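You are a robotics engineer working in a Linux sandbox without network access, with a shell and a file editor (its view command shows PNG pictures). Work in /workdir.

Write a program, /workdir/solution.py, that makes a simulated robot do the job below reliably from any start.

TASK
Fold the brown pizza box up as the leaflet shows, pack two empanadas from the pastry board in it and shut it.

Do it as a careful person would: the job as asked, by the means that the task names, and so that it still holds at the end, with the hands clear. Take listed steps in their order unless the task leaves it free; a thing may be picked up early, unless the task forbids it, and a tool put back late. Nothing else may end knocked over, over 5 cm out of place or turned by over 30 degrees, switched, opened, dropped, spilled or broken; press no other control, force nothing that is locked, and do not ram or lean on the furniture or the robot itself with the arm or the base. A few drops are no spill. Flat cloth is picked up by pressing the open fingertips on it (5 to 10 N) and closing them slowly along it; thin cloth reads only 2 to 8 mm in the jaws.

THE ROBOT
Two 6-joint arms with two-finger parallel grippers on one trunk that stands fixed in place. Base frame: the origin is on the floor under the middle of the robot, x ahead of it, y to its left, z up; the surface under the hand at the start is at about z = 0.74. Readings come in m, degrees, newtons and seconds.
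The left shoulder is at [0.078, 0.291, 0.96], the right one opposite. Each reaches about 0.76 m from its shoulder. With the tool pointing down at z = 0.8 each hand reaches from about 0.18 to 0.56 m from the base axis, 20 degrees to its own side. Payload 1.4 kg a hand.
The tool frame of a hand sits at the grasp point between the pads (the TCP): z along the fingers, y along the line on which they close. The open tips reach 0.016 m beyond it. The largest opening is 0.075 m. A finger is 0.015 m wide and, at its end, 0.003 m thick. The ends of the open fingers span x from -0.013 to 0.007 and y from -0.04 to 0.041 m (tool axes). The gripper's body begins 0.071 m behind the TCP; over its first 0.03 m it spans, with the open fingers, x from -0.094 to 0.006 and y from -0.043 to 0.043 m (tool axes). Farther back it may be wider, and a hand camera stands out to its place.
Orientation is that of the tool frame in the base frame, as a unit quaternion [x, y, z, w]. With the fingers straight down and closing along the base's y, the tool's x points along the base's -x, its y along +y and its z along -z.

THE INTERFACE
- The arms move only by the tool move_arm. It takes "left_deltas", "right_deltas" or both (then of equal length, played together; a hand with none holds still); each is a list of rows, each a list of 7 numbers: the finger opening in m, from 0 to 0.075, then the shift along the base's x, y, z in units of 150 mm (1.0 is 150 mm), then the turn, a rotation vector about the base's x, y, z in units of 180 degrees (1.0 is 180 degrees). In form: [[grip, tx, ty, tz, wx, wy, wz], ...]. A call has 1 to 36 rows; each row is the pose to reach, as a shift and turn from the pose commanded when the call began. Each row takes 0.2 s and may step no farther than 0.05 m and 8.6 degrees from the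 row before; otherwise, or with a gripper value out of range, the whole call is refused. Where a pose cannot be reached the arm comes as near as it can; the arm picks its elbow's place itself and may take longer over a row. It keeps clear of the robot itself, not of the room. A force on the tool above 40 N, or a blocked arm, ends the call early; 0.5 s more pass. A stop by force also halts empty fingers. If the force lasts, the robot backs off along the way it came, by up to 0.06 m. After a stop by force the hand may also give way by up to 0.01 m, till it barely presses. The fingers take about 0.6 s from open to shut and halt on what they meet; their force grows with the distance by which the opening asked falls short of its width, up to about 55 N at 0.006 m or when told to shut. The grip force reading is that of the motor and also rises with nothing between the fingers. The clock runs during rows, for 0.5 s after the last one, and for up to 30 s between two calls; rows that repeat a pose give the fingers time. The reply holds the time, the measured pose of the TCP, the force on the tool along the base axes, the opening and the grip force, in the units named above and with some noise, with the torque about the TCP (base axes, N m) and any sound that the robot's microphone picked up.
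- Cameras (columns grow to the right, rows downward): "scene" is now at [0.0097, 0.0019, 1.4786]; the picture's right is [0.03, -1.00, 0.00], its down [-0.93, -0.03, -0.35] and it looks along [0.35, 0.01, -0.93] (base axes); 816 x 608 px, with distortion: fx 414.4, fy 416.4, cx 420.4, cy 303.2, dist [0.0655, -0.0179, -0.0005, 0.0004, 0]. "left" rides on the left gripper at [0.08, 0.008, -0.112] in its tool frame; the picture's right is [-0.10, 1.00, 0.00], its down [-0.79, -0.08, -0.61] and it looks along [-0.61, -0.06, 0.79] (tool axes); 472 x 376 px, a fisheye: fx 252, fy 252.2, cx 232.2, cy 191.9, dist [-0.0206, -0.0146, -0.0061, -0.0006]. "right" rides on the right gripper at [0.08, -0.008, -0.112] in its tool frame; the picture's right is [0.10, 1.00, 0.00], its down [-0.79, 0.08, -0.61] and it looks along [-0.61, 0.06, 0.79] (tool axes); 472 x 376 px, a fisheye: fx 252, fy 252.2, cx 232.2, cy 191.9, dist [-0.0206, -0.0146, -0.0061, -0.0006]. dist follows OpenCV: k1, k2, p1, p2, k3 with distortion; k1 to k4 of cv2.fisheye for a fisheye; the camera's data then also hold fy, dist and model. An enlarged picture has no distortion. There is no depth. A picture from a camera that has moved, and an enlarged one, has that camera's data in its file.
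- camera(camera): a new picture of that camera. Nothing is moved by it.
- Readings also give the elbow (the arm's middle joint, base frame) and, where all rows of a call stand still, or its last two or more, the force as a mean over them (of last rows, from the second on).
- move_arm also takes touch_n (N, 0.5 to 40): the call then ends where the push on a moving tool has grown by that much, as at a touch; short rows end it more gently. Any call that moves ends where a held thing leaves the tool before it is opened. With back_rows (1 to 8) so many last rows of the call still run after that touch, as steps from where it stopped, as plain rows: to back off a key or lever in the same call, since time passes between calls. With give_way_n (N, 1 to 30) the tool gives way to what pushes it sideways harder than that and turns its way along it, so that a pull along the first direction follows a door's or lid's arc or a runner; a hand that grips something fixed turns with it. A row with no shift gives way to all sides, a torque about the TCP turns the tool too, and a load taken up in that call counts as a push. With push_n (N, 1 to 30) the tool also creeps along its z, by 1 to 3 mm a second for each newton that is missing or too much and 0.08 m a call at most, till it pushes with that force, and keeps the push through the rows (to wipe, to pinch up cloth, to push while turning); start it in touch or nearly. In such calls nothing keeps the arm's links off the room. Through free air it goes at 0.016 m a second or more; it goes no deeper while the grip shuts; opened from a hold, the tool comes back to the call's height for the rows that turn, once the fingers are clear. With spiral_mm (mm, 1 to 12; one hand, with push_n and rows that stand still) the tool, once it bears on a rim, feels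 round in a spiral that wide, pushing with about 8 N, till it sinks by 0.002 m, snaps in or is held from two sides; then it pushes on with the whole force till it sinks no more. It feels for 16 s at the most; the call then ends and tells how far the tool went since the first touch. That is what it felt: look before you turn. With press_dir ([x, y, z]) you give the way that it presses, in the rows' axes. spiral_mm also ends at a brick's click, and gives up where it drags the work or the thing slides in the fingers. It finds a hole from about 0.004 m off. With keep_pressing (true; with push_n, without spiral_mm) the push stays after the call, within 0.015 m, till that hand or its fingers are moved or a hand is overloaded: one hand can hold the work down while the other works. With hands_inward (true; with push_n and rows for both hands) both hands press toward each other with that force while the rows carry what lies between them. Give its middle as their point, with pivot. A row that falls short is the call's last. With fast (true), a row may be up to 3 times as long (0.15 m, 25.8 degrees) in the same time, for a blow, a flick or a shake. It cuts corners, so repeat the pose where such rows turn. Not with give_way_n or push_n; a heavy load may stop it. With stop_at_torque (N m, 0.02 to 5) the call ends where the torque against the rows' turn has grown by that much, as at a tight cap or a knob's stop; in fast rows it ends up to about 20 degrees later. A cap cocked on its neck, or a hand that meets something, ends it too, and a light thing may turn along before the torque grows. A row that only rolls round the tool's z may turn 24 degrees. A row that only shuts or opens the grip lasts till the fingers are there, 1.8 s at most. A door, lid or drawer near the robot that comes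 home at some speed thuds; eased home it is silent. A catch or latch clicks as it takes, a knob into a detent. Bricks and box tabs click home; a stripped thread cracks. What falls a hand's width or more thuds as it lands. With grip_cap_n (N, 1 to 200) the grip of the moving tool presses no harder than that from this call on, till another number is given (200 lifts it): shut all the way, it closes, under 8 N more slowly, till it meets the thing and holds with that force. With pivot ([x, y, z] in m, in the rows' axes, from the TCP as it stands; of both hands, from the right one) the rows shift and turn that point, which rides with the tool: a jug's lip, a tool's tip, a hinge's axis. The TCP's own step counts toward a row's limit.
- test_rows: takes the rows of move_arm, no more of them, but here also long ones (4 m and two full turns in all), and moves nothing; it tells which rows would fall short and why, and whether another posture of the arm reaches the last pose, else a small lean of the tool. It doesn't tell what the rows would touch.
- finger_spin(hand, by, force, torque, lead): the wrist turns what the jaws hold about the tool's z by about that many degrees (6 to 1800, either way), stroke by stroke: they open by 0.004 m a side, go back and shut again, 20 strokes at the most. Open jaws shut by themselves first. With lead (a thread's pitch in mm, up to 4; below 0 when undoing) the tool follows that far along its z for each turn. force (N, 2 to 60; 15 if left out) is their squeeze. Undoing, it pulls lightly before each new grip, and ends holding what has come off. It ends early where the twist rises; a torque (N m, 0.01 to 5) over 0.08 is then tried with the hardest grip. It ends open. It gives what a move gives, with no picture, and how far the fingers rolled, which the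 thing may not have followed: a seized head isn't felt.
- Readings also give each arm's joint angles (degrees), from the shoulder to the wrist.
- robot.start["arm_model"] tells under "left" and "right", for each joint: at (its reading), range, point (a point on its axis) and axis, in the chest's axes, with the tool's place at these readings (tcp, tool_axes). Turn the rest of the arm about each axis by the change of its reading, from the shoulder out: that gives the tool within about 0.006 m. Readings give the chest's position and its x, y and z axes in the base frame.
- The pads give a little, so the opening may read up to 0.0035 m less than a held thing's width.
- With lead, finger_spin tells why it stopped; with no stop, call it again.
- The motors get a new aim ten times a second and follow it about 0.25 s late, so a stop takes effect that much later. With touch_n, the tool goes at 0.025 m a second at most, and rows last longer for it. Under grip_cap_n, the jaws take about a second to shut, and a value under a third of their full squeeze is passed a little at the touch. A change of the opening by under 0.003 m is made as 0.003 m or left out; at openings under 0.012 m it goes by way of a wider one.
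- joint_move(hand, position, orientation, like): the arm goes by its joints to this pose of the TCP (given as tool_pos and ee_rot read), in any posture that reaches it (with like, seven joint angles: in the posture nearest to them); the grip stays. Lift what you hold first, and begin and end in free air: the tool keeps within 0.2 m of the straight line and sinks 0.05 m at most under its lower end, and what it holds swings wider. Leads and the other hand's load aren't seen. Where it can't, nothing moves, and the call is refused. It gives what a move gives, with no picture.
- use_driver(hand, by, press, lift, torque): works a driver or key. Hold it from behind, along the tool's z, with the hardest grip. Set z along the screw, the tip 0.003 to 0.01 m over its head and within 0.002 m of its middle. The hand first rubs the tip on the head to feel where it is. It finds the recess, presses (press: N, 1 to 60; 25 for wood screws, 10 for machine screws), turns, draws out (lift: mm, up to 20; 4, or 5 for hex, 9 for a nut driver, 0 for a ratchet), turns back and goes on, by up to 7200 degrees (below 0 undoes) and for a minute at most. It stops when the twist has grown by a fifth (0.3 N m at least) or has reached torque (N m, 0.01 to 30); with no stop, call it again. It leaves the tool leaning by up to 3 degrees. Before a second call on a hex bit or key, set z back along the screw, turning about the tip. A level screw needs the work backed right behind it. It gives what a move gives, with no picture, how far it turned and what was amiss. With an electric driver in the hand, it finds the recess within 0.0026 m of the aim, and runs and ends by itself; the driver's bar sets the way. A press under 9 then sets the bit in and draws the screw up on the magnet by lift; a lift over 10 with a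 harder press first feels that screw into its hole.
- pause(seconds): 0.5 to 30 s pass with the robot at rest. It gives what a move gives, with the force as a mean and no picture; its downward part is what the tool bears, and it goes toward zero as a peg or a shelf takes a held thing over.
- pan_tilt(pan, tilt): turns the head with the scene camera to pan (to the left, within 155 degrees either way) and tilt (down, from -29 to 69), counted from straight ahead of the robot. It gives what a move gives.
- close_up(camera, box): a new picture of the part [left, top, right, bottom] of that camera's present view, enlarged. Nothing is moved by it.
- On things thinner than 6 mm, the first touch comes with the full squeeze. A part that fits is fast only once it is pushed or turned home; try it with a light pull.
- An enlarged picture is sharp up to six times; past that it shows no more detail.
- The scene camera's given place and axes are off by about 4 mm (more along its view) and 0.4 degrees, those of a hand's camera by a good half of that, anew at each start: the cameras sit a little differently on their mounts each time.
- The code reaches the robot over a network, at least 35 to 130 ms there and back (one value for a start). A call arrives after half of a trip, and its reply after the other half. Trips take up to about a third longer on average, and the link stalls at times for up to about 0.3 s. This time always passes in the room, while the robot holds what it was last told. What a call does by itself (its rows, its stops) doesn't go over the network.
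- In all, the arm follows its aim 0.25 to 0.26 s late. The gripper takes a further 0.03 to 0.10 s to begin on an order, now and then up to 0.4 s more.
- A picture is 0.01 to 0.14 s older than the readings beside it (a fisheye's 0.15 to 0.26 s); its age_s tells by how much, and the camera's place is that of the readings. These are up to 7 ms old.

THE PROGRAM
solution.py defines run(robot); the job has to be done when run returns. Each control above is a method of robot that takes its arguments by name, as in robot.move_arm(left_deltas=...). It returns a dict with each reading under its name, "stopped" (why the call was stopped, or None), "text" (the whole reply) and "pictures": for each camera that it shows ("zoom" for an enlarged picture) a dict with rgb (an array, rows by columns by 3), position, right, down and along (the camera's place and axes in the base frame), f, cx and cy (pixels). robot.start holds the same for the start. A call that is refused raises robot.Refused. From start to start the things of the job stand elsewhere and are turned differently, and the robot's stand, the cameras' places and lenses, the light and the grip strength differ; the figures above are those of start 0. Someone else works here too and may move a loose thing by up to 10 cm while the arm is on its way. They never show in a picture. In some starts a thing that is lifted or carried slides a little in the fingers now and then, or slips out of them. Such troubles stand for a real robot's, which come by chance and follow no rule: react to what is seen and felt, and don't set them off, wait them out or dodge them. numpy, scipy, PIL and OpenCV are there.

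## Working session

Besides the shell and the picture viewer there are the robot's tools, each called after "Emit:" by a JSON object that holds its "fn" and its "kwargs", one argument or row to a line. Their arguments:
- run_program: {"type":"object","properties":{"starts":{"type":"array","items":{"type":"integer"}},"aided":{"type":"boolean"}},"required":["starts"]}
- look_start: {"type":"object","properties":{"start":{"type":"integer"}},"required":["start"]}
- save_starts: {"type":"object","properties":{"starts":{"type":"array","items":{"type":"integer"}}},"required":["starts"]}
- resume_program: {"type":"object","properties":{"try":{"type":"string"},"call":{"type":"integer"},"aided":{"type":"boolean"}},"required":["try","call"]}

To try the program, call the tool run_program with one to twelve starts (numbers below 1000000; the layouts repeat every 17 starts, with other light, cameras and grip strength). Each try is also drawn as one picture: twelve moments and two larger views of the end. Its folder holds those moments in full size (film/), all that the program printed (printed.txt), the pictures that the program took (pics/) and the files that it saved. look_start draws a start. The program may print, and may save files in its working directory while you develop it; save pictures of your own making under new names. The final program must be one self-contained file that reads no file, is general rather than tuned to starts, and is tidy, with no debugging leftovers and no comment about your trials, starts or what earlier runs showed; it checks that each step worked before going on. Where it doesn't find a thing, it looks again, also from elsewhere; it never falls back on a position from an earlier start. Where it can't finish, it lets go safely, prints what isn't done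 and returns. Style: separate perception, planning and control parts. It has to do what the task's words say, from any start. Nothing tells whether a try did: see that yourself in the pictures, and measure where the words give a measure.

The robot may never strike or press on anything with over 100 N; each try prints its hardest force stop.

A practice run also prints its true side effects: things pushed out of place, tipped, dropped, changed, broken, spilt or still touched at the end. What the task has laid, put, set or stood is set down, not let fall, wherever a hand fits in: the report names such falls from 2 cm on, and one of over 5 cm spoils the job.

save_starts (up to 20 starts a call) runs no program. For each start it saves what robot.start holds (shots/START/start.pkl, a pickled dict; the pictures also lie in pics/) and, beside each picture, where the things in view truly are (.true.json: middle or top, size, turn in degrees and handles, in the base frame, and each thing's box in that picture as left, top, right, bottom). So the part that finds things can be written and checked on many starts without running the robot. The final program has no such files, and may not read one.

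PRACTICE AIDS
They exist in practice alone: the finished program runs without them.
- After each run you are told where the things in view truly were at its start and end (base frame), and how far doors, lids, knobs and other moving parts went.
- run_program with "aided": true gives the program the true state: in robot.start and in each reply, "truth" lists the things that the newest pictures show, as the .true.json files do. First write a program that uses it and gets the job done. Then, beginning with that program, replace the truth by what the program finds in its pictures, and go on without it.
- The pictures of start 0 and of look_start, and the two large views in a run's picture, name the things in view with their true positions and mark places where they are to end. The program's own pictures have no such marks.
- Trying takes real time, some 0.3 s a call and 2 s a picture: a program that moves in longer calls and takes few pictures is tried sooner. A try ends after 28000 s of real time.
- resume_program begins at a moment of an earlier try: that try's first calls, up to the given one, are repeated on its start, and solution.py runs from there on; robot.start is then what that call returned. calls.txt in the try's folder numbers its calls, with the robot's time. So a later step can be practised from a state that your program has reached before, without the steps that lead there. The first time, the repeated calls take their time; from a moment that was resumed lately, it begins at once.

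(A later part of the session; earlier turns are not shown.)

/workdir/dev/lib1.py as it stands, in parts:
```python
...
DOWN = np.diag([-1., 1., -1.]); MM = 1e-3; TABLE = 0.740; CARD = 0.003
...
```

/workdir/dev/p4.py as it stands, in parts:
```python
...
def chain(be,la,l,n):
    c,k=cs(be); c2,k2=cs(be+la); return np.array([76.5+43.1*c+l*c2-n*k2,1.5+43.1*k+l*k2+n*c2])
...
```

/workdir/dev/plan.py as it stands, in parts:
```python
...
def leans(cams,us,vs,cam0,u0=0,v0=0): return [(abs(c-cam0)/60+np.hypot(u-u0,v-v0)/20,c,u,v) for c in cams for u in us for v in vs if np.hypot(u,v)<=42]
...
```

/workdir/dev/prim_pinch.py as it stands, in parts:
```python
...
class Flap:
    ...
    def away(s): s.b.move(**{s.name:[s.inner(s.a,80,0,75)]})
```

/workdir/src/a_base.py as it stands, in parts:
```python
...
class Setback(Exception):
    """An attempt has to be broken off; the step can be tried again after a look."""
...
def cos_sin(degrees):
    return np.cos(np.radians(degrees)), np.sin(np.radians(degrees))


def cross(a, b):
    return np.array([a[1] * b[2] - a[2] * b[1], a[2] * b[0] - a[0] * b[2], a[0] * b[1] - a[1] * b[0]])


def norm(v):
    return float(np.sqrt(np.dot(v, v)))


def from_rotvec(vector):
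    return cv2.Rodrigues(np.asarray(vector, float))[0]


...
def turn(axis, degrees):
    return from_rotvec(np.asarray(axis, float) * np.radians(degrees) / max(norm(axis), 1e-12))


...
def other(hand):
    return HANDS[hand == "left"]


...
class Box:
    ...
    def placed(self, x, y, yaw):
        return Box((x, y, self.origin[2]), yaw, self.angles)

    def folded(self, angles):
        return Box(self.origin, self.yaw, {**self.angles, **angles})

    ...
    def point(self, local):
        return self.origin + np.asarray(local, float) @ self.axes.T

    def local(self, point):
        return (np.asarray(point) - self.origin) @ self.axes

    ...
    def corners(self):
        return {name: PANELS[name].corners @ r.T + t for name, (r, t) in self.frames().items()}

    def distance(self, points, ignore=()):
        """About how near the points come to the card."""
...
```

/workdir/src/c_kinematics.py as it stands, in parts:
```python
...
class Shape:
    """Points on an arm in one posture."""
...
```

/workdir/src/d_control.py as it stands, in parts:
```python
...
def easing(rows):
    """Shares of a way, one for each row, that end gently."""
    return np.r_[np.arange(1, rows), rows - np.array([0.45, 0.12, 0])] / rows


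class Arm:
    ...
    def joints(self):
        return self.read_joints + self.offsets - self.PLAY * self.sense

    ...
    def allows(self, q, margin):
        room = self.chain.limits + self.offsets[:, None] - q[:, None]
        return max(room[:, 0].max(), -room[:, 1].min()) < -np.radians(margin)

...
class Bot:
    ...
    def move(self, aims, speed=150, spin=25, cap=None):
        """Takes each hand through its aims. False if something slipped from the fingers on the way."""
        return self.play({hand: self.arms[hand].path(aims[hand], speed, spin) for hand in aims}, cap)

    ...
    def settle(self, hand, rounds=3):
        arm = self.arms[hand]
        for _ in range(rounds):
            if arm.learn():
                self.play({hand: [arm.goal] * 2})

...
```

```bash
cd /workdir; cat > src/e_strokes.py <<'E'


# ---------------------------------------------------------------------------------------
# Control: the strokes of one hand
# ---------------------------------------------------------------------------------------

def leaning(lean):
    """The rotation that leans an upright thing's top toward (u, v) by so many degrees."""
    return from_rotvec(np.radians([-lean[1], lean[0], 0]))


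class Stroke:
    """What one hand does, held with its camera at a bearing from u and its top leaning toward (u, v).

    `keys` are the poses by which the planner judges it; the hand is brought to `hover` before `run`.
    """

    touches = ()        # the panels that the fingers may meet above their tips
    on_board = False

    def __init__(self, hand, box, camera, lean, cost, **details):
        self.hand, self.box, self.camera, self.lean, self.cost = hand, box, camera, np.array(lean, float), cost
        self.__dict__.update(details)

    def __repr__(self):
        return f"{type(self).__name__}({self.hand}, {self.camera}, {self.lean})"

    def hover(self):
        return self.keys()[0]

    def axes(self, tilt=(0, 0)):
        return self.box.axes @ leaning(tilt) @ leaning(self.lean) @ turn(Z, self.camera - 180) @ DOWN

    def tip(self, axes, opening, finger):
        """From the TCP to the end of the finger that lies toward `finger` (u, v), or to between the two."""
        side = 0 if finger is None else np.sign(self.box.axes[:, :2] @ finger @ axes[:, 1])
        return axes @ (TIP + side * opening / 2 * Y)

    def at(self, place, opening=0.0, finger=None, force=(0, 0, 0), rows=0, tilt=(0, 0), grip=None, folds=None):
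        """The aim that has that fingertip at a place on the box and pushing with `force`."""
        axes = self.axes(tilt)
        tip, force = self.tip(axes, opening, finger), self.box.axes @ force
        return Aim(self.box.point(place) - tip, axes, opening if grip is None else grip,
                   np.r_[force, cross(tip, force)], rows, folds and self.box.folded(folds))

    def where(self, bot, finger=None):
        arm = bot.arms[self.hand]
        pose = arm.pose
        return self.box.local(pose.tcp + self.tip(pose.axes, arm.opening, finger))

    def go(self, bot, *aims, **options):
        kept = bot.move({self.hand: aims}, **options)
        note_move(bot, self)
        return kept

    def rise(self, bot, by, **options):
        aim = bot.arms[self.hand].aim
        self.go(bot, Aim(aim.tcp + by * Z, aim.axes, aim.opening), **options)


class Peer(Stroke):
    """Holds the hand's camera over a place."""

    def keys(self):
        return [self.at(self.place, WIDEST)]


class Hold(Stroke):
    """Presses the box down at a spot with the shut fingers."""

    def hover(self):
        return self.at((*self.spot, 80))

    def keys(self):
        return [self.at((*self.spot, CARD), force=(0, 0, -self.force), rows=3)]

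    def run(self, bot):
        self.go(bot, self.at((*self.spot, 11)), self.at((*self.spot, CARD), rows=2), *self.keys())


class Drag(Stroke):
    """Slides the box through the places of `way` under the open fingertips."""

    PRESS, SLIDING = 10, 0.48

    def pressing(self, box, toward=None, z=CARD, rows=0):
        way = np.zeros(3) if toward is None else toward.point((*self.spot, 0)) - box.point((*self.spot, 0))
        box = toward or box
        force = self.PRESS * (z == CARD) * (self.SLIDING * way / max(norm(way), 15) @ box.axes - Z)
        aim = Stroke(self.hand, box, self.camera, self.lean, 0).at((*self.spot, z), 70, force=force, rows=rows)
        return replace(aim, box=box)

    def keys(self):
        way = [self.box, *self.way]
        return [self.pressing(self.box, z=75), self.pressing(self.box),
                *map(self.pressing, way, way[1:]), self.pressing(way[-1], z=75)]

    def run(self, bot):
        self.go(bot, self.pressing(self.box, z=12))
        bot.settle(self.hand, 1)
        self.go(bot, self.pressing(self.box, z=4, rows=2), self.pressing(self.box, rows=3))
        for start, end in zip([self.box, *self.way], self.way):
            moving = self.pressing(start, end)
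            lead = np.r_[moving.wrench[:3], cross(self.pressing(start).axes @ TIP, moving.wrench[:3])]
            self.go(bot, replace(self.pressing(start), wrench=lead, rows=2), moving, speed=70, spin=15)
        self.go(bot, self.pressing(end, rows=2), self.pressing(end, z=4, rows=3), self.pressing(end, z=75))


class Tow(Stroke):
    """Takes the folded box by its front wall through the places of `way`."""

    touches = ("front wall", "wall top", "inner wall")

    def on_wall(self, box, z, opening, rows=0):
        aim = Stroke(self.hand, box, self.camera, self.lean, 0).at((0, -73, z), opening, rows=rows)
        return replace(aim, box=box)

    def keys(self):
        return [self.on_wall(self.box, 85, 30), *(self.on_wall(box, 24, 30) for box in (self.box, *self.way))]

    def run(self, bot):
        self.go(bot, self.on_wall(self.box, 24, 30))
        self.go(bot, self.on_wall(self.box, 24, SHUT, 8), cap=12)
        self.go(bot, *(self.on_wall(box, 24, SHUT) for box in self.way), speed=80, spin=15)
        self.go(bot, self.on_wall(self.way[-1], 24, 30, 4), self.on_wall(self.way[-1], 85, 30), cap=NO_CAP)


class FlapStroke(Stroke):
    """A stroke across the crease of `panel`, `aside` from its middle; x counts outward from the crease."""

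    def __init__(self, *stance, panel, aside):
        super().__init__(*stance)
        self.panel, self.touches = panel, (panel, "wall top") if panel == "inner wall" else (panel,)
        self.outward, self.length = PANELS[panel].outward[:2], PANELS[panel].length
        self.crease = PANELS[panel].hinge[:2] + aside * np.abs(self.outward[::-1])
        self.slid = 0.0     # how much farther out the crease is felt than it was seen

    @property
    def angle(self):
        return max(self.box.angles[self.panel], 0)

    def across(self, x, z, force=(0, 0), **details):
        return self.at((*self.crease + self.outward * (x + self.slid), z),
                       force=(*self.outward * force[0], force[1]), **details)

    def felt(self, bot, finger=None):
        place = self.where(bot, finger)
        return (place[:2] - self.crease) @ self.outward - self.slid, place[2]


class Pinch(FlapStroke):
    """One finger presses the card `inset` behind the crease; the other one closes on the flap's edge."""

    def pressing(self, inset, z, roll, opening, rows=0, force=0, grip=None):
        return self.across(-inset, z, (0, -force), opening=opening, finger=-self.outward, rows=rows,
                           tilt=-roll * self.outward, grip=grip)

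    def underside(self, inset, angle, radius):
        """A point of the flap as seen from the pressing fingertip."""
        c, s = cos_sin(angle)
        return np.array([inset + radius * c + CARD / 2 * s, radius * s - CARD / 2 * (c + 1)])

    def roll_for(self, inset, angle, overlap=0):
        """The roll at which the closing finger reaches `overlap` past the flap's edge."""
        x, z = self.underside(inset, angle, self.length)
        return np.degrees(atan2(z, x) - asin(min(1, overlap / np.hypot(x, z))))

    def opening_for(self, inset, angle, roll):
        c, s = cos_sin(roll)
        x, z = self.underside(inset, angle, np.linspace(0, self.length, 90))
        return max((x * c + z * s)[np.r_[(z * c > x * s)[:-1], True]])

    def take_bearings(self, bot, angle):
        """With the edge between the fingers: the true inset."""
        inset = bot.arms[self.hand].opening + 0.7 - self.underside(0, angle, self.length)[0]
        self.slid += inset + self.felt(bot, -self.outward)[0]
        return inset


class FirstLift(Pinch):
    """Takes a flat flap by its edge and rolls the hand, so that the flap stays a little off the table."""

    PRESS = 29

    def keys(self):
        inset = 68 - self.length
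        return [self.pressing(inset, 70, 0, WIDEST), self.pressing(inset, CARD, -3, WIDEST, force=self.PRESS),
                self.pressing(inset, CARD, 26, WIDEST, force=self.PRESS)]

    def run(self, bot):
        inset, press = 68 - self.length, self.PRESS
        self.go(bot, self.pressing(inset, 10 + self.length * cos_sin(self.angle)[1], -3, WIDEST))
        bot.settle(self.hand)
        self.go(bot, self.pressing(inset, CARD, -3, WIDEST, 2), self.pressing(inset, CARD, -3, WIDEST, 3, press))
        self.go(bot, self.pressing(inset, CARD, -3, WIDEST, 1, press, SHUT),
                self.pressing(inset, CARD, -1.8, 68, 7, press, SHUT), cap=7)
        if bot.arms[self.hand].opening < self.length + 5:
            raise Setback("the fingers missed the edge")
        inset = self.take_bearings(bot, 0)
        top = max(angle for angle in range(20, 51) if self.roll_for(inset, angle) <= 26)
        aims = [self.pressing(inset, CARD, -1.8, inset + self.length, 2, press, SHUT)]
        for angle in np.linspace(0, top, 6)[1:]:
            roll = self.roll_for(inset, angle)
            opening = self.opening_for(inset, angle, roll)
            aims.append(self.pressing(inset, CARD, roll, opening, 1, press, SHUT))
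        self.go(bot, *aims, cap=24)
        self.go(bot, self.pressing(inset, CARD, roll, WIDEST, 3, 16),
                self.pressing(inset, CARD, 0.6 * roll, WIDEST, 2, 10), self.pressing(inset, 9, 0.3 * roll, WIDEST, 2),
                self.pressing(inset, 75, 0, WIDEST), cap=NO_CAP)


class Curl(Pinch):
    """Bends a lifted flap further; the lid's flap is then laid right over, so that it stays square."""

    PRESS = 28

    @property
    def inset(self):
        return min(42, 68 - self.underside(0, self.angle, self.length)[0])

    def keys(self):
        return [self.pressing(self.inset, 70, 0, WIDEST),
                *(self.pressing(self.inset, CARD, roll, WIDEST, force=self.PRESS) for roll in (-2, 25))]

    def run(self, bot):
        inset, press, edge = self.inset, self.PRESS, self.underside(0, self.angle, self.length)[1]
        self.go(bot, self.pressing(inset, edge + 14, -2, WIDEST))
        bot.settle(self.hand)
        self.go(bot, *(self.pressing(inset, z, -2, WIDEST, rows, force)
                       for z, rows, force in ((8, 4, 0), (1, 2, 0), (1, 2, 2), (CARD, 3, press))))
        if self.angle < 60:
            self.go(bot, self.pressing(inset, CARD, -2, WIDEST, 1, press, 50),
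                    self.pressing(inset, CARD, 0, 69, 7, press, 50), cap=5)
            inset = self.take_bearings(bot, self.angle + 6)
            top, aims = max(angle for angle in range(10, 97) if self.roll_for(inset, angle, edge + 1) < 25), []
            for angle in np.linspace(self.angle + 6, top, 7)[1:]:
                roll = self.roll_for(inset, angle, edge + 1)
                opening = self.opening_for(inset, angle, roll)
                aims.append(self.pressing(inset, CARD, roll, opening, 2, press, opening - 4))
            self.go(bot, *aims, cap=7)
            if top < 82 or self.panel != "flap":
                self.go(bot, self.pressing(inset, CARD, roll, 72, 3, press),
                        self.pressing(inset, CARD, 10, WIDEST, 2, press / 2), self.pressing(inset, 12, 0, WIDEST, 2),
                        self.pressing(inset, 75, 0, WIDEST), cap=NO_CAP)
                return
        else:
            self.go(bot, self.pressing(inset, CARD, 22, 62, 5, press))
        self.lay_over(bot, inset)

    def lay_over(self, bot, inset):
        aims = []
        for angle in (110, 125, 140, 155, 176):
            x, z = self.underside(inset, angle, 21)
            roll = min(22, np.degrees(atan2(z, x)))
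            opening = self.opening_for(inset, angle, roll)
            aims.append(self.pressing(inset, CARD, roll, opening, 3, self.PRESS))
        self.go(bot, *aims, cap=10)
        aims = []
        for angle in (160, 135, 120, 105, 90, 72):      # let back gently, or it springs too far
            x, z = self.underside(0, angle, 25 if aims else 21)
            aims.append(self.across(x, z + CARD, opening=34 if aims else opening, finger=self.outward, rows=3,
                                    tilt=-5 * self.outward))
        self.go(bot, *aims)
        self.rise(bot, 55, cap=NO_CAP)


class Sweep(FlapStroke):
    """The shut fingers catch a lifted side, raise it and press it well over, so that it stays upright."""

    PEAK = 152

    def __init__(self, *stance, **details):
        super().__init__(*stance, **details)
        self.touches += tuple(name for name in PANELS if PANELS[name].parent == self.panel)
        self.radius = 0.72 * self.length

    @staticmethod
    def push(angle, inward, onward):
        c, s = cos_sin(angle)
        return -inward * c - onward * s, -inward * s + onward * c

    def on_arc(self, angle, force, rows=0):
        c, s = cos_sin(angle)
        return self.across(self.radius * c + 3 * s, 2 + self.radius * s - 2 * c, self.push(angle - 8, 0, force),
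                           rows=rows)

    def keys(self):
        return [self.across(self.length + 14, 75), self.across(self.length + 14, 2),
                self.across(self.length, 10, (-6, 2)), self.on_arc(100, 4), self.across(-28, 18, (-5, -20))]

    def reached(self, bot):
        x, z = self.felt(bot)
        return np.degrees(acos(min(1, (x - 4) / self.length)) if x > 4 else atan2(z - 3, x - 3))

    def run(self, bot):
        x, z = self.length * np.array(cos_sin(self.angle))
        under = min(max(z, 6), 11)
        z = max(z - under, 0)
        self.go(bot, self.across(x + 14, z + 9))
        bot.settle(self.hand, 1)
        self.go(bot, self.across(x + 14, z, (0, -1), rows=3), self.across(x + 3, z, (-2, -1), rows=3),
                self.across(x + 3, z, (-6, 0), rows=3))
        if self.felt(bot)[0] < x - 14:
            raise Setback("the fingers slid over the edge")
        for angles in ((22, 34), (46, 58), (70,)):
            aims = [self.across(self.length * cos_sin(angle)[0] + 4, self.length * cos_sin(angle)[1] - under,
                                self.push(angle, 6 * min(1, (85 - angle) / 45), 2.8), rows=2)
                    for angle in angles if angle > self.angle + 4]
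            if aims:
                self.go(bot, *aims)
        force, goal = 3.9, None
        for _ in range(8):
            angle = self.reached(bot)
            if goal:    # what the hand still lags tells how much force was missing
                stiffness = 0.17 + 0.33 * cos_sin(angle)[0] ** 2
                force = np.clip(force + 0.6 * np.radians(goal - angle) * self.radius * stiffness, 1, 8)
            if angle > 124:
                break
            goal = min(angle + 26, 134)
            self.go(bot, self.on_arc(goal, force, 3))
        self.go(bot, self.on_arc(142, force + 1, 3), self.on_arc(142, force + 1, 3))
        for force in (8, 11, 14, 17, 20):
            self.go(bot, self.across(-28.4, 18.3, (-force / 4, -force), rows=3))
            if self.reached(bot) > self.PEAK:
                break
        r = self.radius
        self.go(bot, self.across(-0.7 * r, 0.8 * r, (0, -1), rows=2), self.across(-0.3 * r, r, rows=3),
                self.across(14, r, rows=3), self.across(16, 80))


class EarFold(Stroke):
    """The shut fingers swing an ear in, low at its foot, and on till it nearly lies along its side."""

    def __init__(self, *stance, side, end):
        super().__init__(*stance)
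        self.side, self.ear = side + " side", f"{side} {end} ear"
        self.signs = np.array([SIDES[side], 1 if end == "back" else -1])
        self.first = min(self.box.angles[self.ear] - 18, 50)

    def behind(self, angle, z=11, scoop=14, rows=2):
        c, s = cos_sin(angle)
        along, onward = self.signs * (-s, c), self.signs * (-c, -s)
        place = self.signs * (HALF_U, SIDE_V) + 45 * along - 4 * onward
        return self.at((*place, z), force=(*onward * (angle > max(0, self.first)), 0), rows=rows,
                       tilt=-scoop * onward, folds={self.ear: max(angle, self.first + 18) + 4, self.side: 88})

    def keys(self):
        return [self.behind(self.first, 85, 0, 0), *map(self.behind, (self.first, 20, 90, 168)),
                self.behind(65, 85, 0, 0)]

    def run(self, bot):
        self.go(bot, self.behind(self.first, rows=0))
        bot.settle(self.hand, 1)
        self.go(bot, *map(self.behind, np.linspace(self.first, 90, 7)[1:]))
        self.go(bot, *map(self.behind, np.linspace(90, 168, 5)[1:]))
        self.go(bot, *map(self.behind, (145, 120, 95, 75)), self.behind(65, 85, 0, 0))


class Straighten(FlapStroke):
    """Pushes a side that has sagged back upright."""

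    def __init__(self, *stance, **details):
        super().__init__(*stance, **details)
        self.touches = ()

    def keys(self):
        upright = {self.panel: 92}
        return [self.across(34, 80), self.across(30, 32), self.across(4, 32, (-3, 0), folds=upright)]

    def run(self, bot):
        self.go(bot, self.across(30, 32), self.across(4.5, 32, rows=3), self.across(1.5, 32, (-3, 0), rows=3))
        self.go(bot, self.across(5.5, 32, rows=3), self.across(18, 34, rows=3), self.across(18, 85))


class FrontWall(Stroke):
    """Rolls the front wall up and the inner wall over it, and presses its tabs into their slots."""

    touches = ("front wall", "wall top", "inner wall")
    INNER = np.array([0, 1])
    MIDDLE = -73        # of the finished wall

    def on(self, v, z, opening=0, force=(0, 0), rows=0, finger=INNER, grip=None):
        return self.at((0, v, z), opening, finger, (0, *force), rows, grip=grip)

    def under_edge(self, angle, inward, onward, under):
        c, s = cos_sin(angle)
        return self.on(-HALF_V - 91 * c, 91 * s - under, 0, (inward * c + onward * s, onward * c - inward * s), 2)

    def over(self, angle, opening, force, radius=31):
        """The inner finger on the inner wall, which points `angle` from straight up."""
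        (c, s), (half_c, half_s) = cos_sin(angle), cos_sin(angle / 2)
        return self.on(-HALF_V + WALL_TOP * half_s + radius * s - 3 * c, 44.7 + WALL_TOP * half_c + radius * c + 2 * s,
                       opening, (force * c, -force * s), 3)

    def edge(self):
        return self.box.local(self.box.corners()["inner wall"][2:].mean(0))[1:]

    @property
    def rolled(self):
        return sum(self.box.angles[name] for name in self.touches)

    def keys(self):
        v, z = self.edge()
        return [self.on(v - 14, max(85, z + 25)), self.on(v - 14, max(z - 12, 0)), self.over(0, 0, 4),
                self.on(-52, 46, 12, (0, -26)), self.over(105, 50, 5), self.on(self.MIDDLE, 14, 34, finger=None)]

    def run(self, bot):
        clicks = bot.clicks
        if self.rolled < 245:
            if self.rolled < 130:
                self.raise_wall(bot)
            self.crease_top(bot)
            self.tuck(bot)
        for _ in range(2):
            self.latch(bot, clicks)
            if bot.clicks > clicks:
                break
        if bot.clicks > clicks:
            self.go(bot, self.on(self.MIDDLE, 62, 30, rows=5, finger=None), self.on(-72, 60, rows=5))
            bot.settle(self.hand, 1)
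            self.go(bot, *(self.on(-72, 47, 0, (0, -force), 4) for force in (4, 10, 15)))
            self.go(bot, self.on(-72, 48, rows=3), self.on(-72, 85))
        else:
            self.go(bot, self.on(-80, 20, WIDEST, rows=5, finger=None), self.on(-80, 90, WIDEST, finger=None))

    def raise_wall(self, bot):
        v, z = self.edge()
        reached, z = np.degrees(atan2(z, -HALF_V - v)), max(z - 12, 0)
        self.go(bot, self.on(v - 14, z + 9))
        bot.settle(self.hand, 1)
        self.go(bot, self.on(v - 14, z, 0, (0, -1), 3), self.on(v - 3, z, 0, (2, -1), 3), self.on(v - 3, z, 0, (5, 0), 3))
        if self.where(bot)[1] > v + 14:
            raise Setback("the fingers slid over the edge")
        for part in (((10, 5, 1.2, 6), (18, 5, 1.2, 6), (27, 4, 1.2, 6)), ((38, 3, 1.6, 7), (50, 2, 1.6, 9)),
                     ((62, 1, 2, 12), (74, 1, 2, 12), (86, 1, 2, 12))):
            if part[-1][0] > reached + 3:
                self.go(bot, *(self.under_edge(*row) for row in part if row[0] > reached + 3))
        self.go(bot, self.over(20, 0, 3.5))

    def crease_top(self, bot):
        """Lays the inner wall level, then irons it next to the wall's top, which would not bend by itself."""
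        for angle, opening, force in ((45, 25, 4), (70, 22, 4.5), (88, 22, 4.5)):
            self.go(bot, self.over(angle, opening, force))
        v = np.clip(self.where(bot, self.INNER)[1], -54, -44)
        for force in (8, 14, 20, 26):
            self.go(bot, self.on(v, 46, v + 64, (0, -force), 3))
            if self.where(bot, self.INNER)[2] < 38:
                break
        self.go(bot, self.on(v, 50, v + 64, (0, -3), 3))
        self.go(bot, self.on(v, 50, 50, (0, -3), 4))

    def tuck(self, bot):
        for row in ((105, 50, 5, 31), (122, 46, 5, 31), (140, 36, 5, 33), (160, 26, 4, 35)):
            self.go(bot, self.over(*row))
        for cap in (20, 30, 45):
            self.go(bot, self.on(self.MIDDLE, 14, 14, (0, 1), 3, None, SHUT),
                    self.on(self.MIDDLE, 14, 10, (0, 1), 5, None, SHUT), cap=cap)
            if bot.arms[self.hand].opening < 10.5:
                break
        self.go(bot, self.on(self.MIDDLE, 14, 20, rows=4, finger=None), self.on(self.MIDDLE, 14, 34, rows=4, finger=None))

    def latch(self, bot, clicks):
        """Pinches the doubled wall and drags it down."""
        self.go(bot, self.on(self.MIDDLE, 27, 24, finger=None), speed=40)
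        self.go(bot, self.on(self.MIDDLE, 27, 10, rows=8, finger=None, grip=SHUT), cap=12)
        for force in (12, 20, 26, 32):
            self.go(bot, self.on(self.MIDDLE, 14, 10, (0, -force), 4, None, SHUT))
            if bot.clicks >= clicks + 2:
                break
        self.go(bot, self.on(self.MIDDLE, 14, 30, rows=5, finger=None), cap=NO_CAP)


class RaiseLid(Stroke):
    """Takes the lid by a wing and swings it up and back again, which creases the back wall."""

    def __init__(self, *stance, side):
        super().__init__(*stance)
        self.sign, self.touches = SIDES[side], (side + " wing",)

    def on_wing(self, angle, opening, rows=0, pull=0, out=0, up=22):
        c, s = cos_sin(angle)
        force = np.array([0, pull * c - 0.7 * s, pull * s + 0.7 * c]) * (pull > 0)
        return self.at((self.sign * (79.3 + out), HALF_V + 146 * c - up * s, 146 * s + up * c - 6.5), opening,
                       force=force, rows=rows, folds={"back wall": min(angle, 90)} if angle else None)

    def keys(self):
        return [self.on_wing(0, 44, out=14, up=88), self.on_wing(0, 44, out=14, up=19),
                *(self.on_wing(angle, 10) for angle in (50, 96))]

    def run(self, bot):
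        self.go(bot, self.on_wing(0, 44, out=14, up=19))
        self.go(bot, self.on_wing(0, 14, 5, out=2, up=20))
        held = self.go(bot, self.on_wing(0, SHUT, 6), cap=7)
        for angles in ((6, 14, 24, 34), (46, 58, 70), (80, 90, 96)):
            held = held and self.go(bot, *(self.on_wing(angle, SHUT, 2, 1) for angle in angles))
        if held:
            self.go(bot, *(self.on_wing(angle, SHUT, 2, pull) for angle, pull in ((88, 1), (76, 0.5), (64, 0), (54, 0))))
        aim = bot.arms[self.hand].aim
        self.go(bot, Aim(aim.tcp + 14 * self.sign * self.box.axes[:, 0], aim.axes, 44, rows=6), cap=NO_CAP)
        self.rise(bot, 80)


class Pick(Stroke):
    """Takes an empanada gently by its long sides; the camera's bearing and the lean count in the room."""

    on_board = True

    def around(self, up, opening, rows=0):
        axes = leaning(self.lean) @ turn(Z, self.camera - 180) @ DOWN
        return Aim(np.r_[self.empanada.middle, self.empanada.foot + 4.5 + up] - axes @ TIP, axes, opening, rows=rows)

    def keys(self):
        return [self.around(65, WIDEST), self.around(0, WIDEST)]

    def run(self, bot):
        self.go(bot, self.around(36, WIDEST))
        bot.settle(self.hand)
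        self.go(bot, self.around(0, WIDEST), speed=80)
        bot.settle(self.hand, 2)
        self.go(bot, self.around(0, SHUT, 12), cap=3)
        up = self.box.origin[2] + Place.CARRY - self.empanada.foot - 4.5
        if not (30 < bot.arms[self.hand].opening < 60 and self.go(bot, self.around(up, SHUT), speed=80)):
            raise Setback("the empanada is not in the fingers")


class Place(Stroke):
    """Sets the held empanada down along the box, at `spot`."""

    CARRY = 68

    def keys(self):
        return [self.at((*self.spot, self.CARRY), grip=SHUT), self.at((*self.spot, 7), 56)]

    def run(self, bot):
        if not self.go(bot, self.at((*self.spot, 11), grip=SHUT), speed=80):
            raise Setback("the empanada slipped")
        bot.settle(self.hand)
        opening = bot.arms[self.hand].opening + 9
        self.go(bot, self.at((*self.spot, 6.5), grip=SHUT, rows=2), self.at((*self.spot, 6.5), opening, rows=4))
        self.go(bot, self.at((*self.spot, 75), opening), speed=80, cap=NO_CAP)


def on_lid(back_wall, lid, along, inside):
    """The (v, z) of a point `along` from the lid's crease and `inside` of its plane."""
    (c, s), (lid_c, lid_s) = cos_sin(back_wall), cos_sin(back_wall + lid)
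    return np.array([HALF_V + WALL * c + along * lid_c - inside * lid_s,
                     CARD / 2 + WALL * s + along * lid_s + inside * lid_c])


def swung(angle):
    return {"back wall": min(angle, 90), "lid": max(angle - 90, 0)}


class Hook(Stroke):
    """One finger leads the lid by its edge; the other one stands beside the far wing."""

    touches = ("lid", "flap", "far wing")

    def at_edge(self, angle, opening, u=50, force=(0, 0, 0), rows=0, back=0, up=0):
        v, z = on_lid(*swung(angle).values(), LID_LENGTH, -3) - 26 * np.array(cos_sin(max(angle, 90 - self.lean[1])))
        return self.at((u, v + back, z + up), opening, (-1, 0), force, rows, folds=swung(angle))

    @property
    def first(self):
        return self.box.angles["back wall"] + self.box.angles["lid"]

    def keys(self):
        return [self.at_edge(self.first, 68, back=25, up=70), self.at_edge(self.first, 68, back=22),
                self.at_edge(90, 68), self.at_edge(120, 68), self.at_edge(120, 68),
                self.at_edge(120, 46, 40, (-7.5, 0, -2.4)), self.at_edge(159, 46, 40, (-2, 0, -2))]


class Guide(Stroke):
    """The shut fingers first keep the box from sliding, then lead the near wing in."""

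    touches = ("near wing",)

    def in_front(self, u, v, z, lean=45):
        return Stroke(self.hand, self.box, 180, (-10, -lean), 0).at((u, v, z))

    def on_wing(self, lid, wing, radius, force=0, rows=0, up=0):
        c, s = cos_sin(wing)
        v, z = on_lid(90, lid, 100, radius * s)
        return self.at((-80.5 - radius * c, v, z + up), force=(force, 0, 0), rows=rows, folds=swung(90 + lid))

    def hover(self):
        return self.in_front(50, -105, 85)

    def keys(self):
        return [*[self.in_front(50, -82, 36)] * 4, self.on_wing(31, 0, 40, up=10), self.on_wing(31, 96, 22, 7.5),
                self.on_wing(69, 96, 17, 2, up=8)]


class LidPress(Stroke):
    """The shut fingers press the lid down close to its crease, where it still gives way to a nudge."""

    def on(self, angle, force=0, pull=0, rows=3):
        c, s = cos_sin(angle)
        return self.at((0, 75 - 45 * c + 3 * s, 44.6 + 45 * s + 2 * c), rows=rows,
                       force=(0, pull - force * s, -force * c - 0.4 * s))

    def keys(self):
        return [self.at((0, 40, 115)), self.on(15, 10), self.on(15, 10)]


class Nudge(Stroke):
    """The shut fingers push the lid's flap off the top of the front wall."""

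    touches = ("flap",)

    def on(self, v, z, force=0, rows=0):
        return self.at((0, v, z), force=(0, force, 0), rows=rows)

    def keys(self):
        return [self.on(-125, 85), self.on(-125, 85), self.on(-68, 58, 4)]
E
cat > src/f_planning.py <<'E'


# ---------------------------------------------------------------------------------------
# Planning: how to hold the hands, how to get them there, and where the box has to lie
# ---------------------------------------------------------------------------------------

def stances(cameras, leans_u, leans_v):
    """All (camera, lean, cost); the first value of each list is the best one."""
    return [(camera, (u, v), abs(camera - cameras[0]) / 60 + np.hypot(u - leans_u[0], v - leans_v[0]) / 20)
            for camera in cameras for u in leans_u for v in leans_v if np.hypot(u, v) <= 46]


def level_stances(cameras, leans):
    """Stances that keep both fingertips at one height: they lean toward the camera's side, or away."""
    return [(camera, lean * np.array(cos_sin(camera)), 0.3 * i + abs(lean - leans[0]) / 15)
            for i, camera in enumerate(cameras) for lean in leans]


def holders(hand, box, spots, force):
    sign = 1 if hand == "left" else -1
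    cameras = (135, 90, 180, 240) if hand == "left" else (230, 120, 180, 270, 320)
    return [Hold(hand, box, camera, lean, cost + 0.3 * i, spot=spot, force=force) for i, spot in enumerate(spots)
            for camera, lean, cost in stances(cameras, (0, -20, 15), (10 * sign, 25 * sign))]


class Planner:
    """`spare` is 1 when planning ahead, for a box that may yet end up a little off, and else 0."""

    IDEAL = np.array([400, 90, 5])
    PLACES = np.array(list(itertools.product(range(250, 500, 15), range(-30, 241, 30), range(-25, 36, 10))))
    PARK = {"left": (260, 450, 980), "right": (260, -450, 980)}

    def __init__(self, arms):
        self.arms, self.surroundings = arms, None

    def shapes(self, stroke, spare):
        """The arm at each of the stroke's keys, as it will be and as it is commanded; None if one won't do."""
        arm, keys = self.arms[stroke.hand], stroke.keys()
        aims, postures = [stroke.hover(), *keys] if type(stroke).hover is not Stroke.hover else keys, []
        for aim in aims:
            q = arm.chain.joints(aim.tcp, aim.axes)
            postures.append((q, arm.pushing(q, aim.wrench)))
            if not (arm.allows(q, 4 + 2 * spare) and arm.allows(postures[-1][1], 2 + 2 * spare)):
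                return None
        shapes = []
        for aim, (q, pushing) in zip(aims, postures):
            shape = Shape(arm.chain.linkage(q), aim.opening)
            both = [shape, Shape(arm.chain.linkage(pushing), aim.opening)] if aim.wrench.any() else [shape] * 2
            if (min(s.shelf_gap for s in both) < 8 * spare
                    or not self.surroundings.clear_of(shape.hand, 8 + 6 * spare, stroke.on_board)
                    or (aim.box or stroke.box).distance(shape.above_tips, stroke.touches) < 0.8):
                return None
            shapes.append(both)
        return shapes[-len(keys):]

    def choose(self, teams, spare=0):
        """The cheapest strokes, one for each role of a team, that reach and keep clear of everything."""
        shapes = lru_cache(None)(lambda stroke: self.shapes(stroke, spare))
        best, widest, checks = None, 10 + 20 * spare, 0
        teams = [team for team in teams if all(any(map(shapes, role)) for role in team)]
        for strokes in sorted((combination for team in teams for combination in itertools.product(*team)),
                              key=lambda combination: sum(stroke.cost for stroke in combination)):
            if not all(map(shapes, strokes)):
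                continue
            if len(strokes) == 1:
                return strokes
            first, second = map(shapes, strokes)
            gap, checks = np.inf, checks + 1
            for a, b in reversed(list(itertools.zip_longest(first, second, fillvalue=second[-1]))):
                gap = min(gap, *(p.gap(q) for p, q in zip(a, b)))
                if gap < min(widest, 18):
                    break
            if gap >= 18:
                return strokes
            if gap > widest:
                best, widest = strokes, gap
            if checks > (60 if spare else 400):
                break
        return best

    def route(self, hand, aim, box):
        """Goals that take a hand, which is already clear of the box, to an aim."""
        arm, still = self.arms[hand], self.arms[other(hand)].shape
        start, end = arm.goal[0], arm.chain.joints(aim.tcp, aim.axes)
        if not arm.allows(end, 1.5):
            raise Setback(f"the {hand} hand cannot reach")

        def moved(q, up=0, swing=0):
            linkage = arm.chain.linkage(q + swing * np.radians(25 if hand == "left" else -25) * np.eye(6)[0])
            return np.clip(arm.chain.joints(linkage.tcp + up * Z, linkage.axes), *(arm.chain.limits + [0.1, -0.1]).T
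                           + arm.offsets)

        def room(q):
            shape = Shape(arm.chain.linkage(q), max(aim.opening, arm.opening))
            return np.array([shape.gap(still) - 20, box.distance(shape.hand) - 15, shape.shelf_gap,
                             shape.hand[:, 2].min() - box.origin[2] - 55,
                             0 if self.surroundings is None or self.surroundings.clear_of(shape.hand, 8) else -20])

        middle, needed, best = (start + end) / 2, np.minimum(np.minimum(room(start), room(end)), 0), (-np.inf, None)
        for vias in ([], [moved(middle, 70)], [moved(end, 60)], [moved(start, 80), moved(end, 80)], [moved(end, 0, 1)],
                     [moved(start, 0, 1), moved(end, 0, 1)], [moved(start, 80, 1), moved(end, 80, 1)],
                     [moved(start, 150), moved(end, 150)], [moved(start, 150, 1), moved(end, 150)]):
            path = []
            for a, b in zip([start, *vias], [*vias, end]):
                length = norm(arm.chain.linkage(b).tcp - arm.chain.linkage(a).tcp)
                rows = 1 + int(max(length / 36, np.abs(b - a).max() / 0.11))
                path += [a + t * (b - a) for t in (easing(rows) if b is end else np.arange(1, rows + 1) / rows)]
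            best = max(best, (min((room(q) - needed).min() for q in path), path), key=lambda pair: pair[0])
            if best[0] > -3:
                break
        note("route", hand, round(best[0]), len(best[1])) if best[0] <= -3 else None
        if best[0] < -10:
            raise Setback(f"no free way for the {hand} hand")
        return [(q, aim.opening, NO_WRENCH) for q in best[1]]

    def lies_free(self, box, margin):
        """Whether the box, with some room around it, is on the known table and clear of all things."""
        rim = np.vstack([np.linspace(c, np.roll(c, 1, 0), 6).reshape(-1, 3) for c in box.corners().values()])
        return self.surroundings.on_table(rim[rim[:, 2] < box.origin[2] + 12], margin) and \
            self.surroundings.clear_of(rim, margin)

    def way(self, box, goal, packed):
        """A stroke that moves the box to the goal."""
        (x, y, yaw), (goal_x, goal_y, goal_yaw) = box.place, goal.place
        for via in ([], [box.placed(goal_x, goal_y, yaw)], [box.placed(x, y, goal_yaw)], [box.placed(x, goal_y, yaw)]):
            way = [box, *via, goal]
            if not all(self.lies_free(box.placed(*a.place + t * (b.place - a.place)), 2)
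                       for a, b in zip(way, way[1:]) for t in (0.35, 0.7, 1)):
                continue
            if packed:
                strokes = [Tow("right", box, *stance, way=way[1:]) for stance in level_stances((180,), (10, 0, 22, 32))]
            else:
                strokes = [Drag(hand, box, camera, lean, cost + i / 2, spot=spot, way=way[1:])
                           for hand, cameras in (("left", (135, 90, 180, 225)), ("right", (225, 180, 270)))
                           for i, spot in enumerate([(0, 0), (0, 25 if hand == "left" else -25)])
                           for camera, lean, cost in level_stances(cameras, (0, 12, 24, 34, -12))]
            chosen = self.choose([(strokes,)])
            if chosen:
                return chosen[0]
        return None

    def relocation(self, box, needs, packed):
        """A stroke that brings the box to where the longest run of the coming needs can be met.

        A need is a function that gives the teams for a box, and the creases' angles at that time.
        """
        weights = np.array([1, 0.7, 2.5])
        costs = (np.linalg.norm((self.PLACES - self.IDEAL) * weights, axis=1)
                 + 0.4 * np.linalg.norm((self.PLACES - box.place) * weights, axis=1))
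        best, most = None, 0
        for spare in (1, 0):
            for place in self.PLACES[np.argsort(costs)]:
                goal = box.placed(*place)

                def met(index):
                    teams, angles = needs[index]
                    state = goal.folded(angles)
                    return self.lies_free(state, 8 + 6 * spare) and self.choose(teams(state), spare)

                if self.lies_free(goal, 8) and all(map(met, range(most, -1, -1))):
                    stroke = self.way(box, goal, packed)
                    if stroke:
                        best, most = stroke, next((i for i in range(most + 1, len(needs)) if not met(i)), len(needs))
                        if most == len(needs):
                            break
            if best:
                note("relocation", best, best.way[-1].place, "spare", spare, "serves", most, "of", len(needs))
                return best
        return None
E
```

```text
(no output)
```

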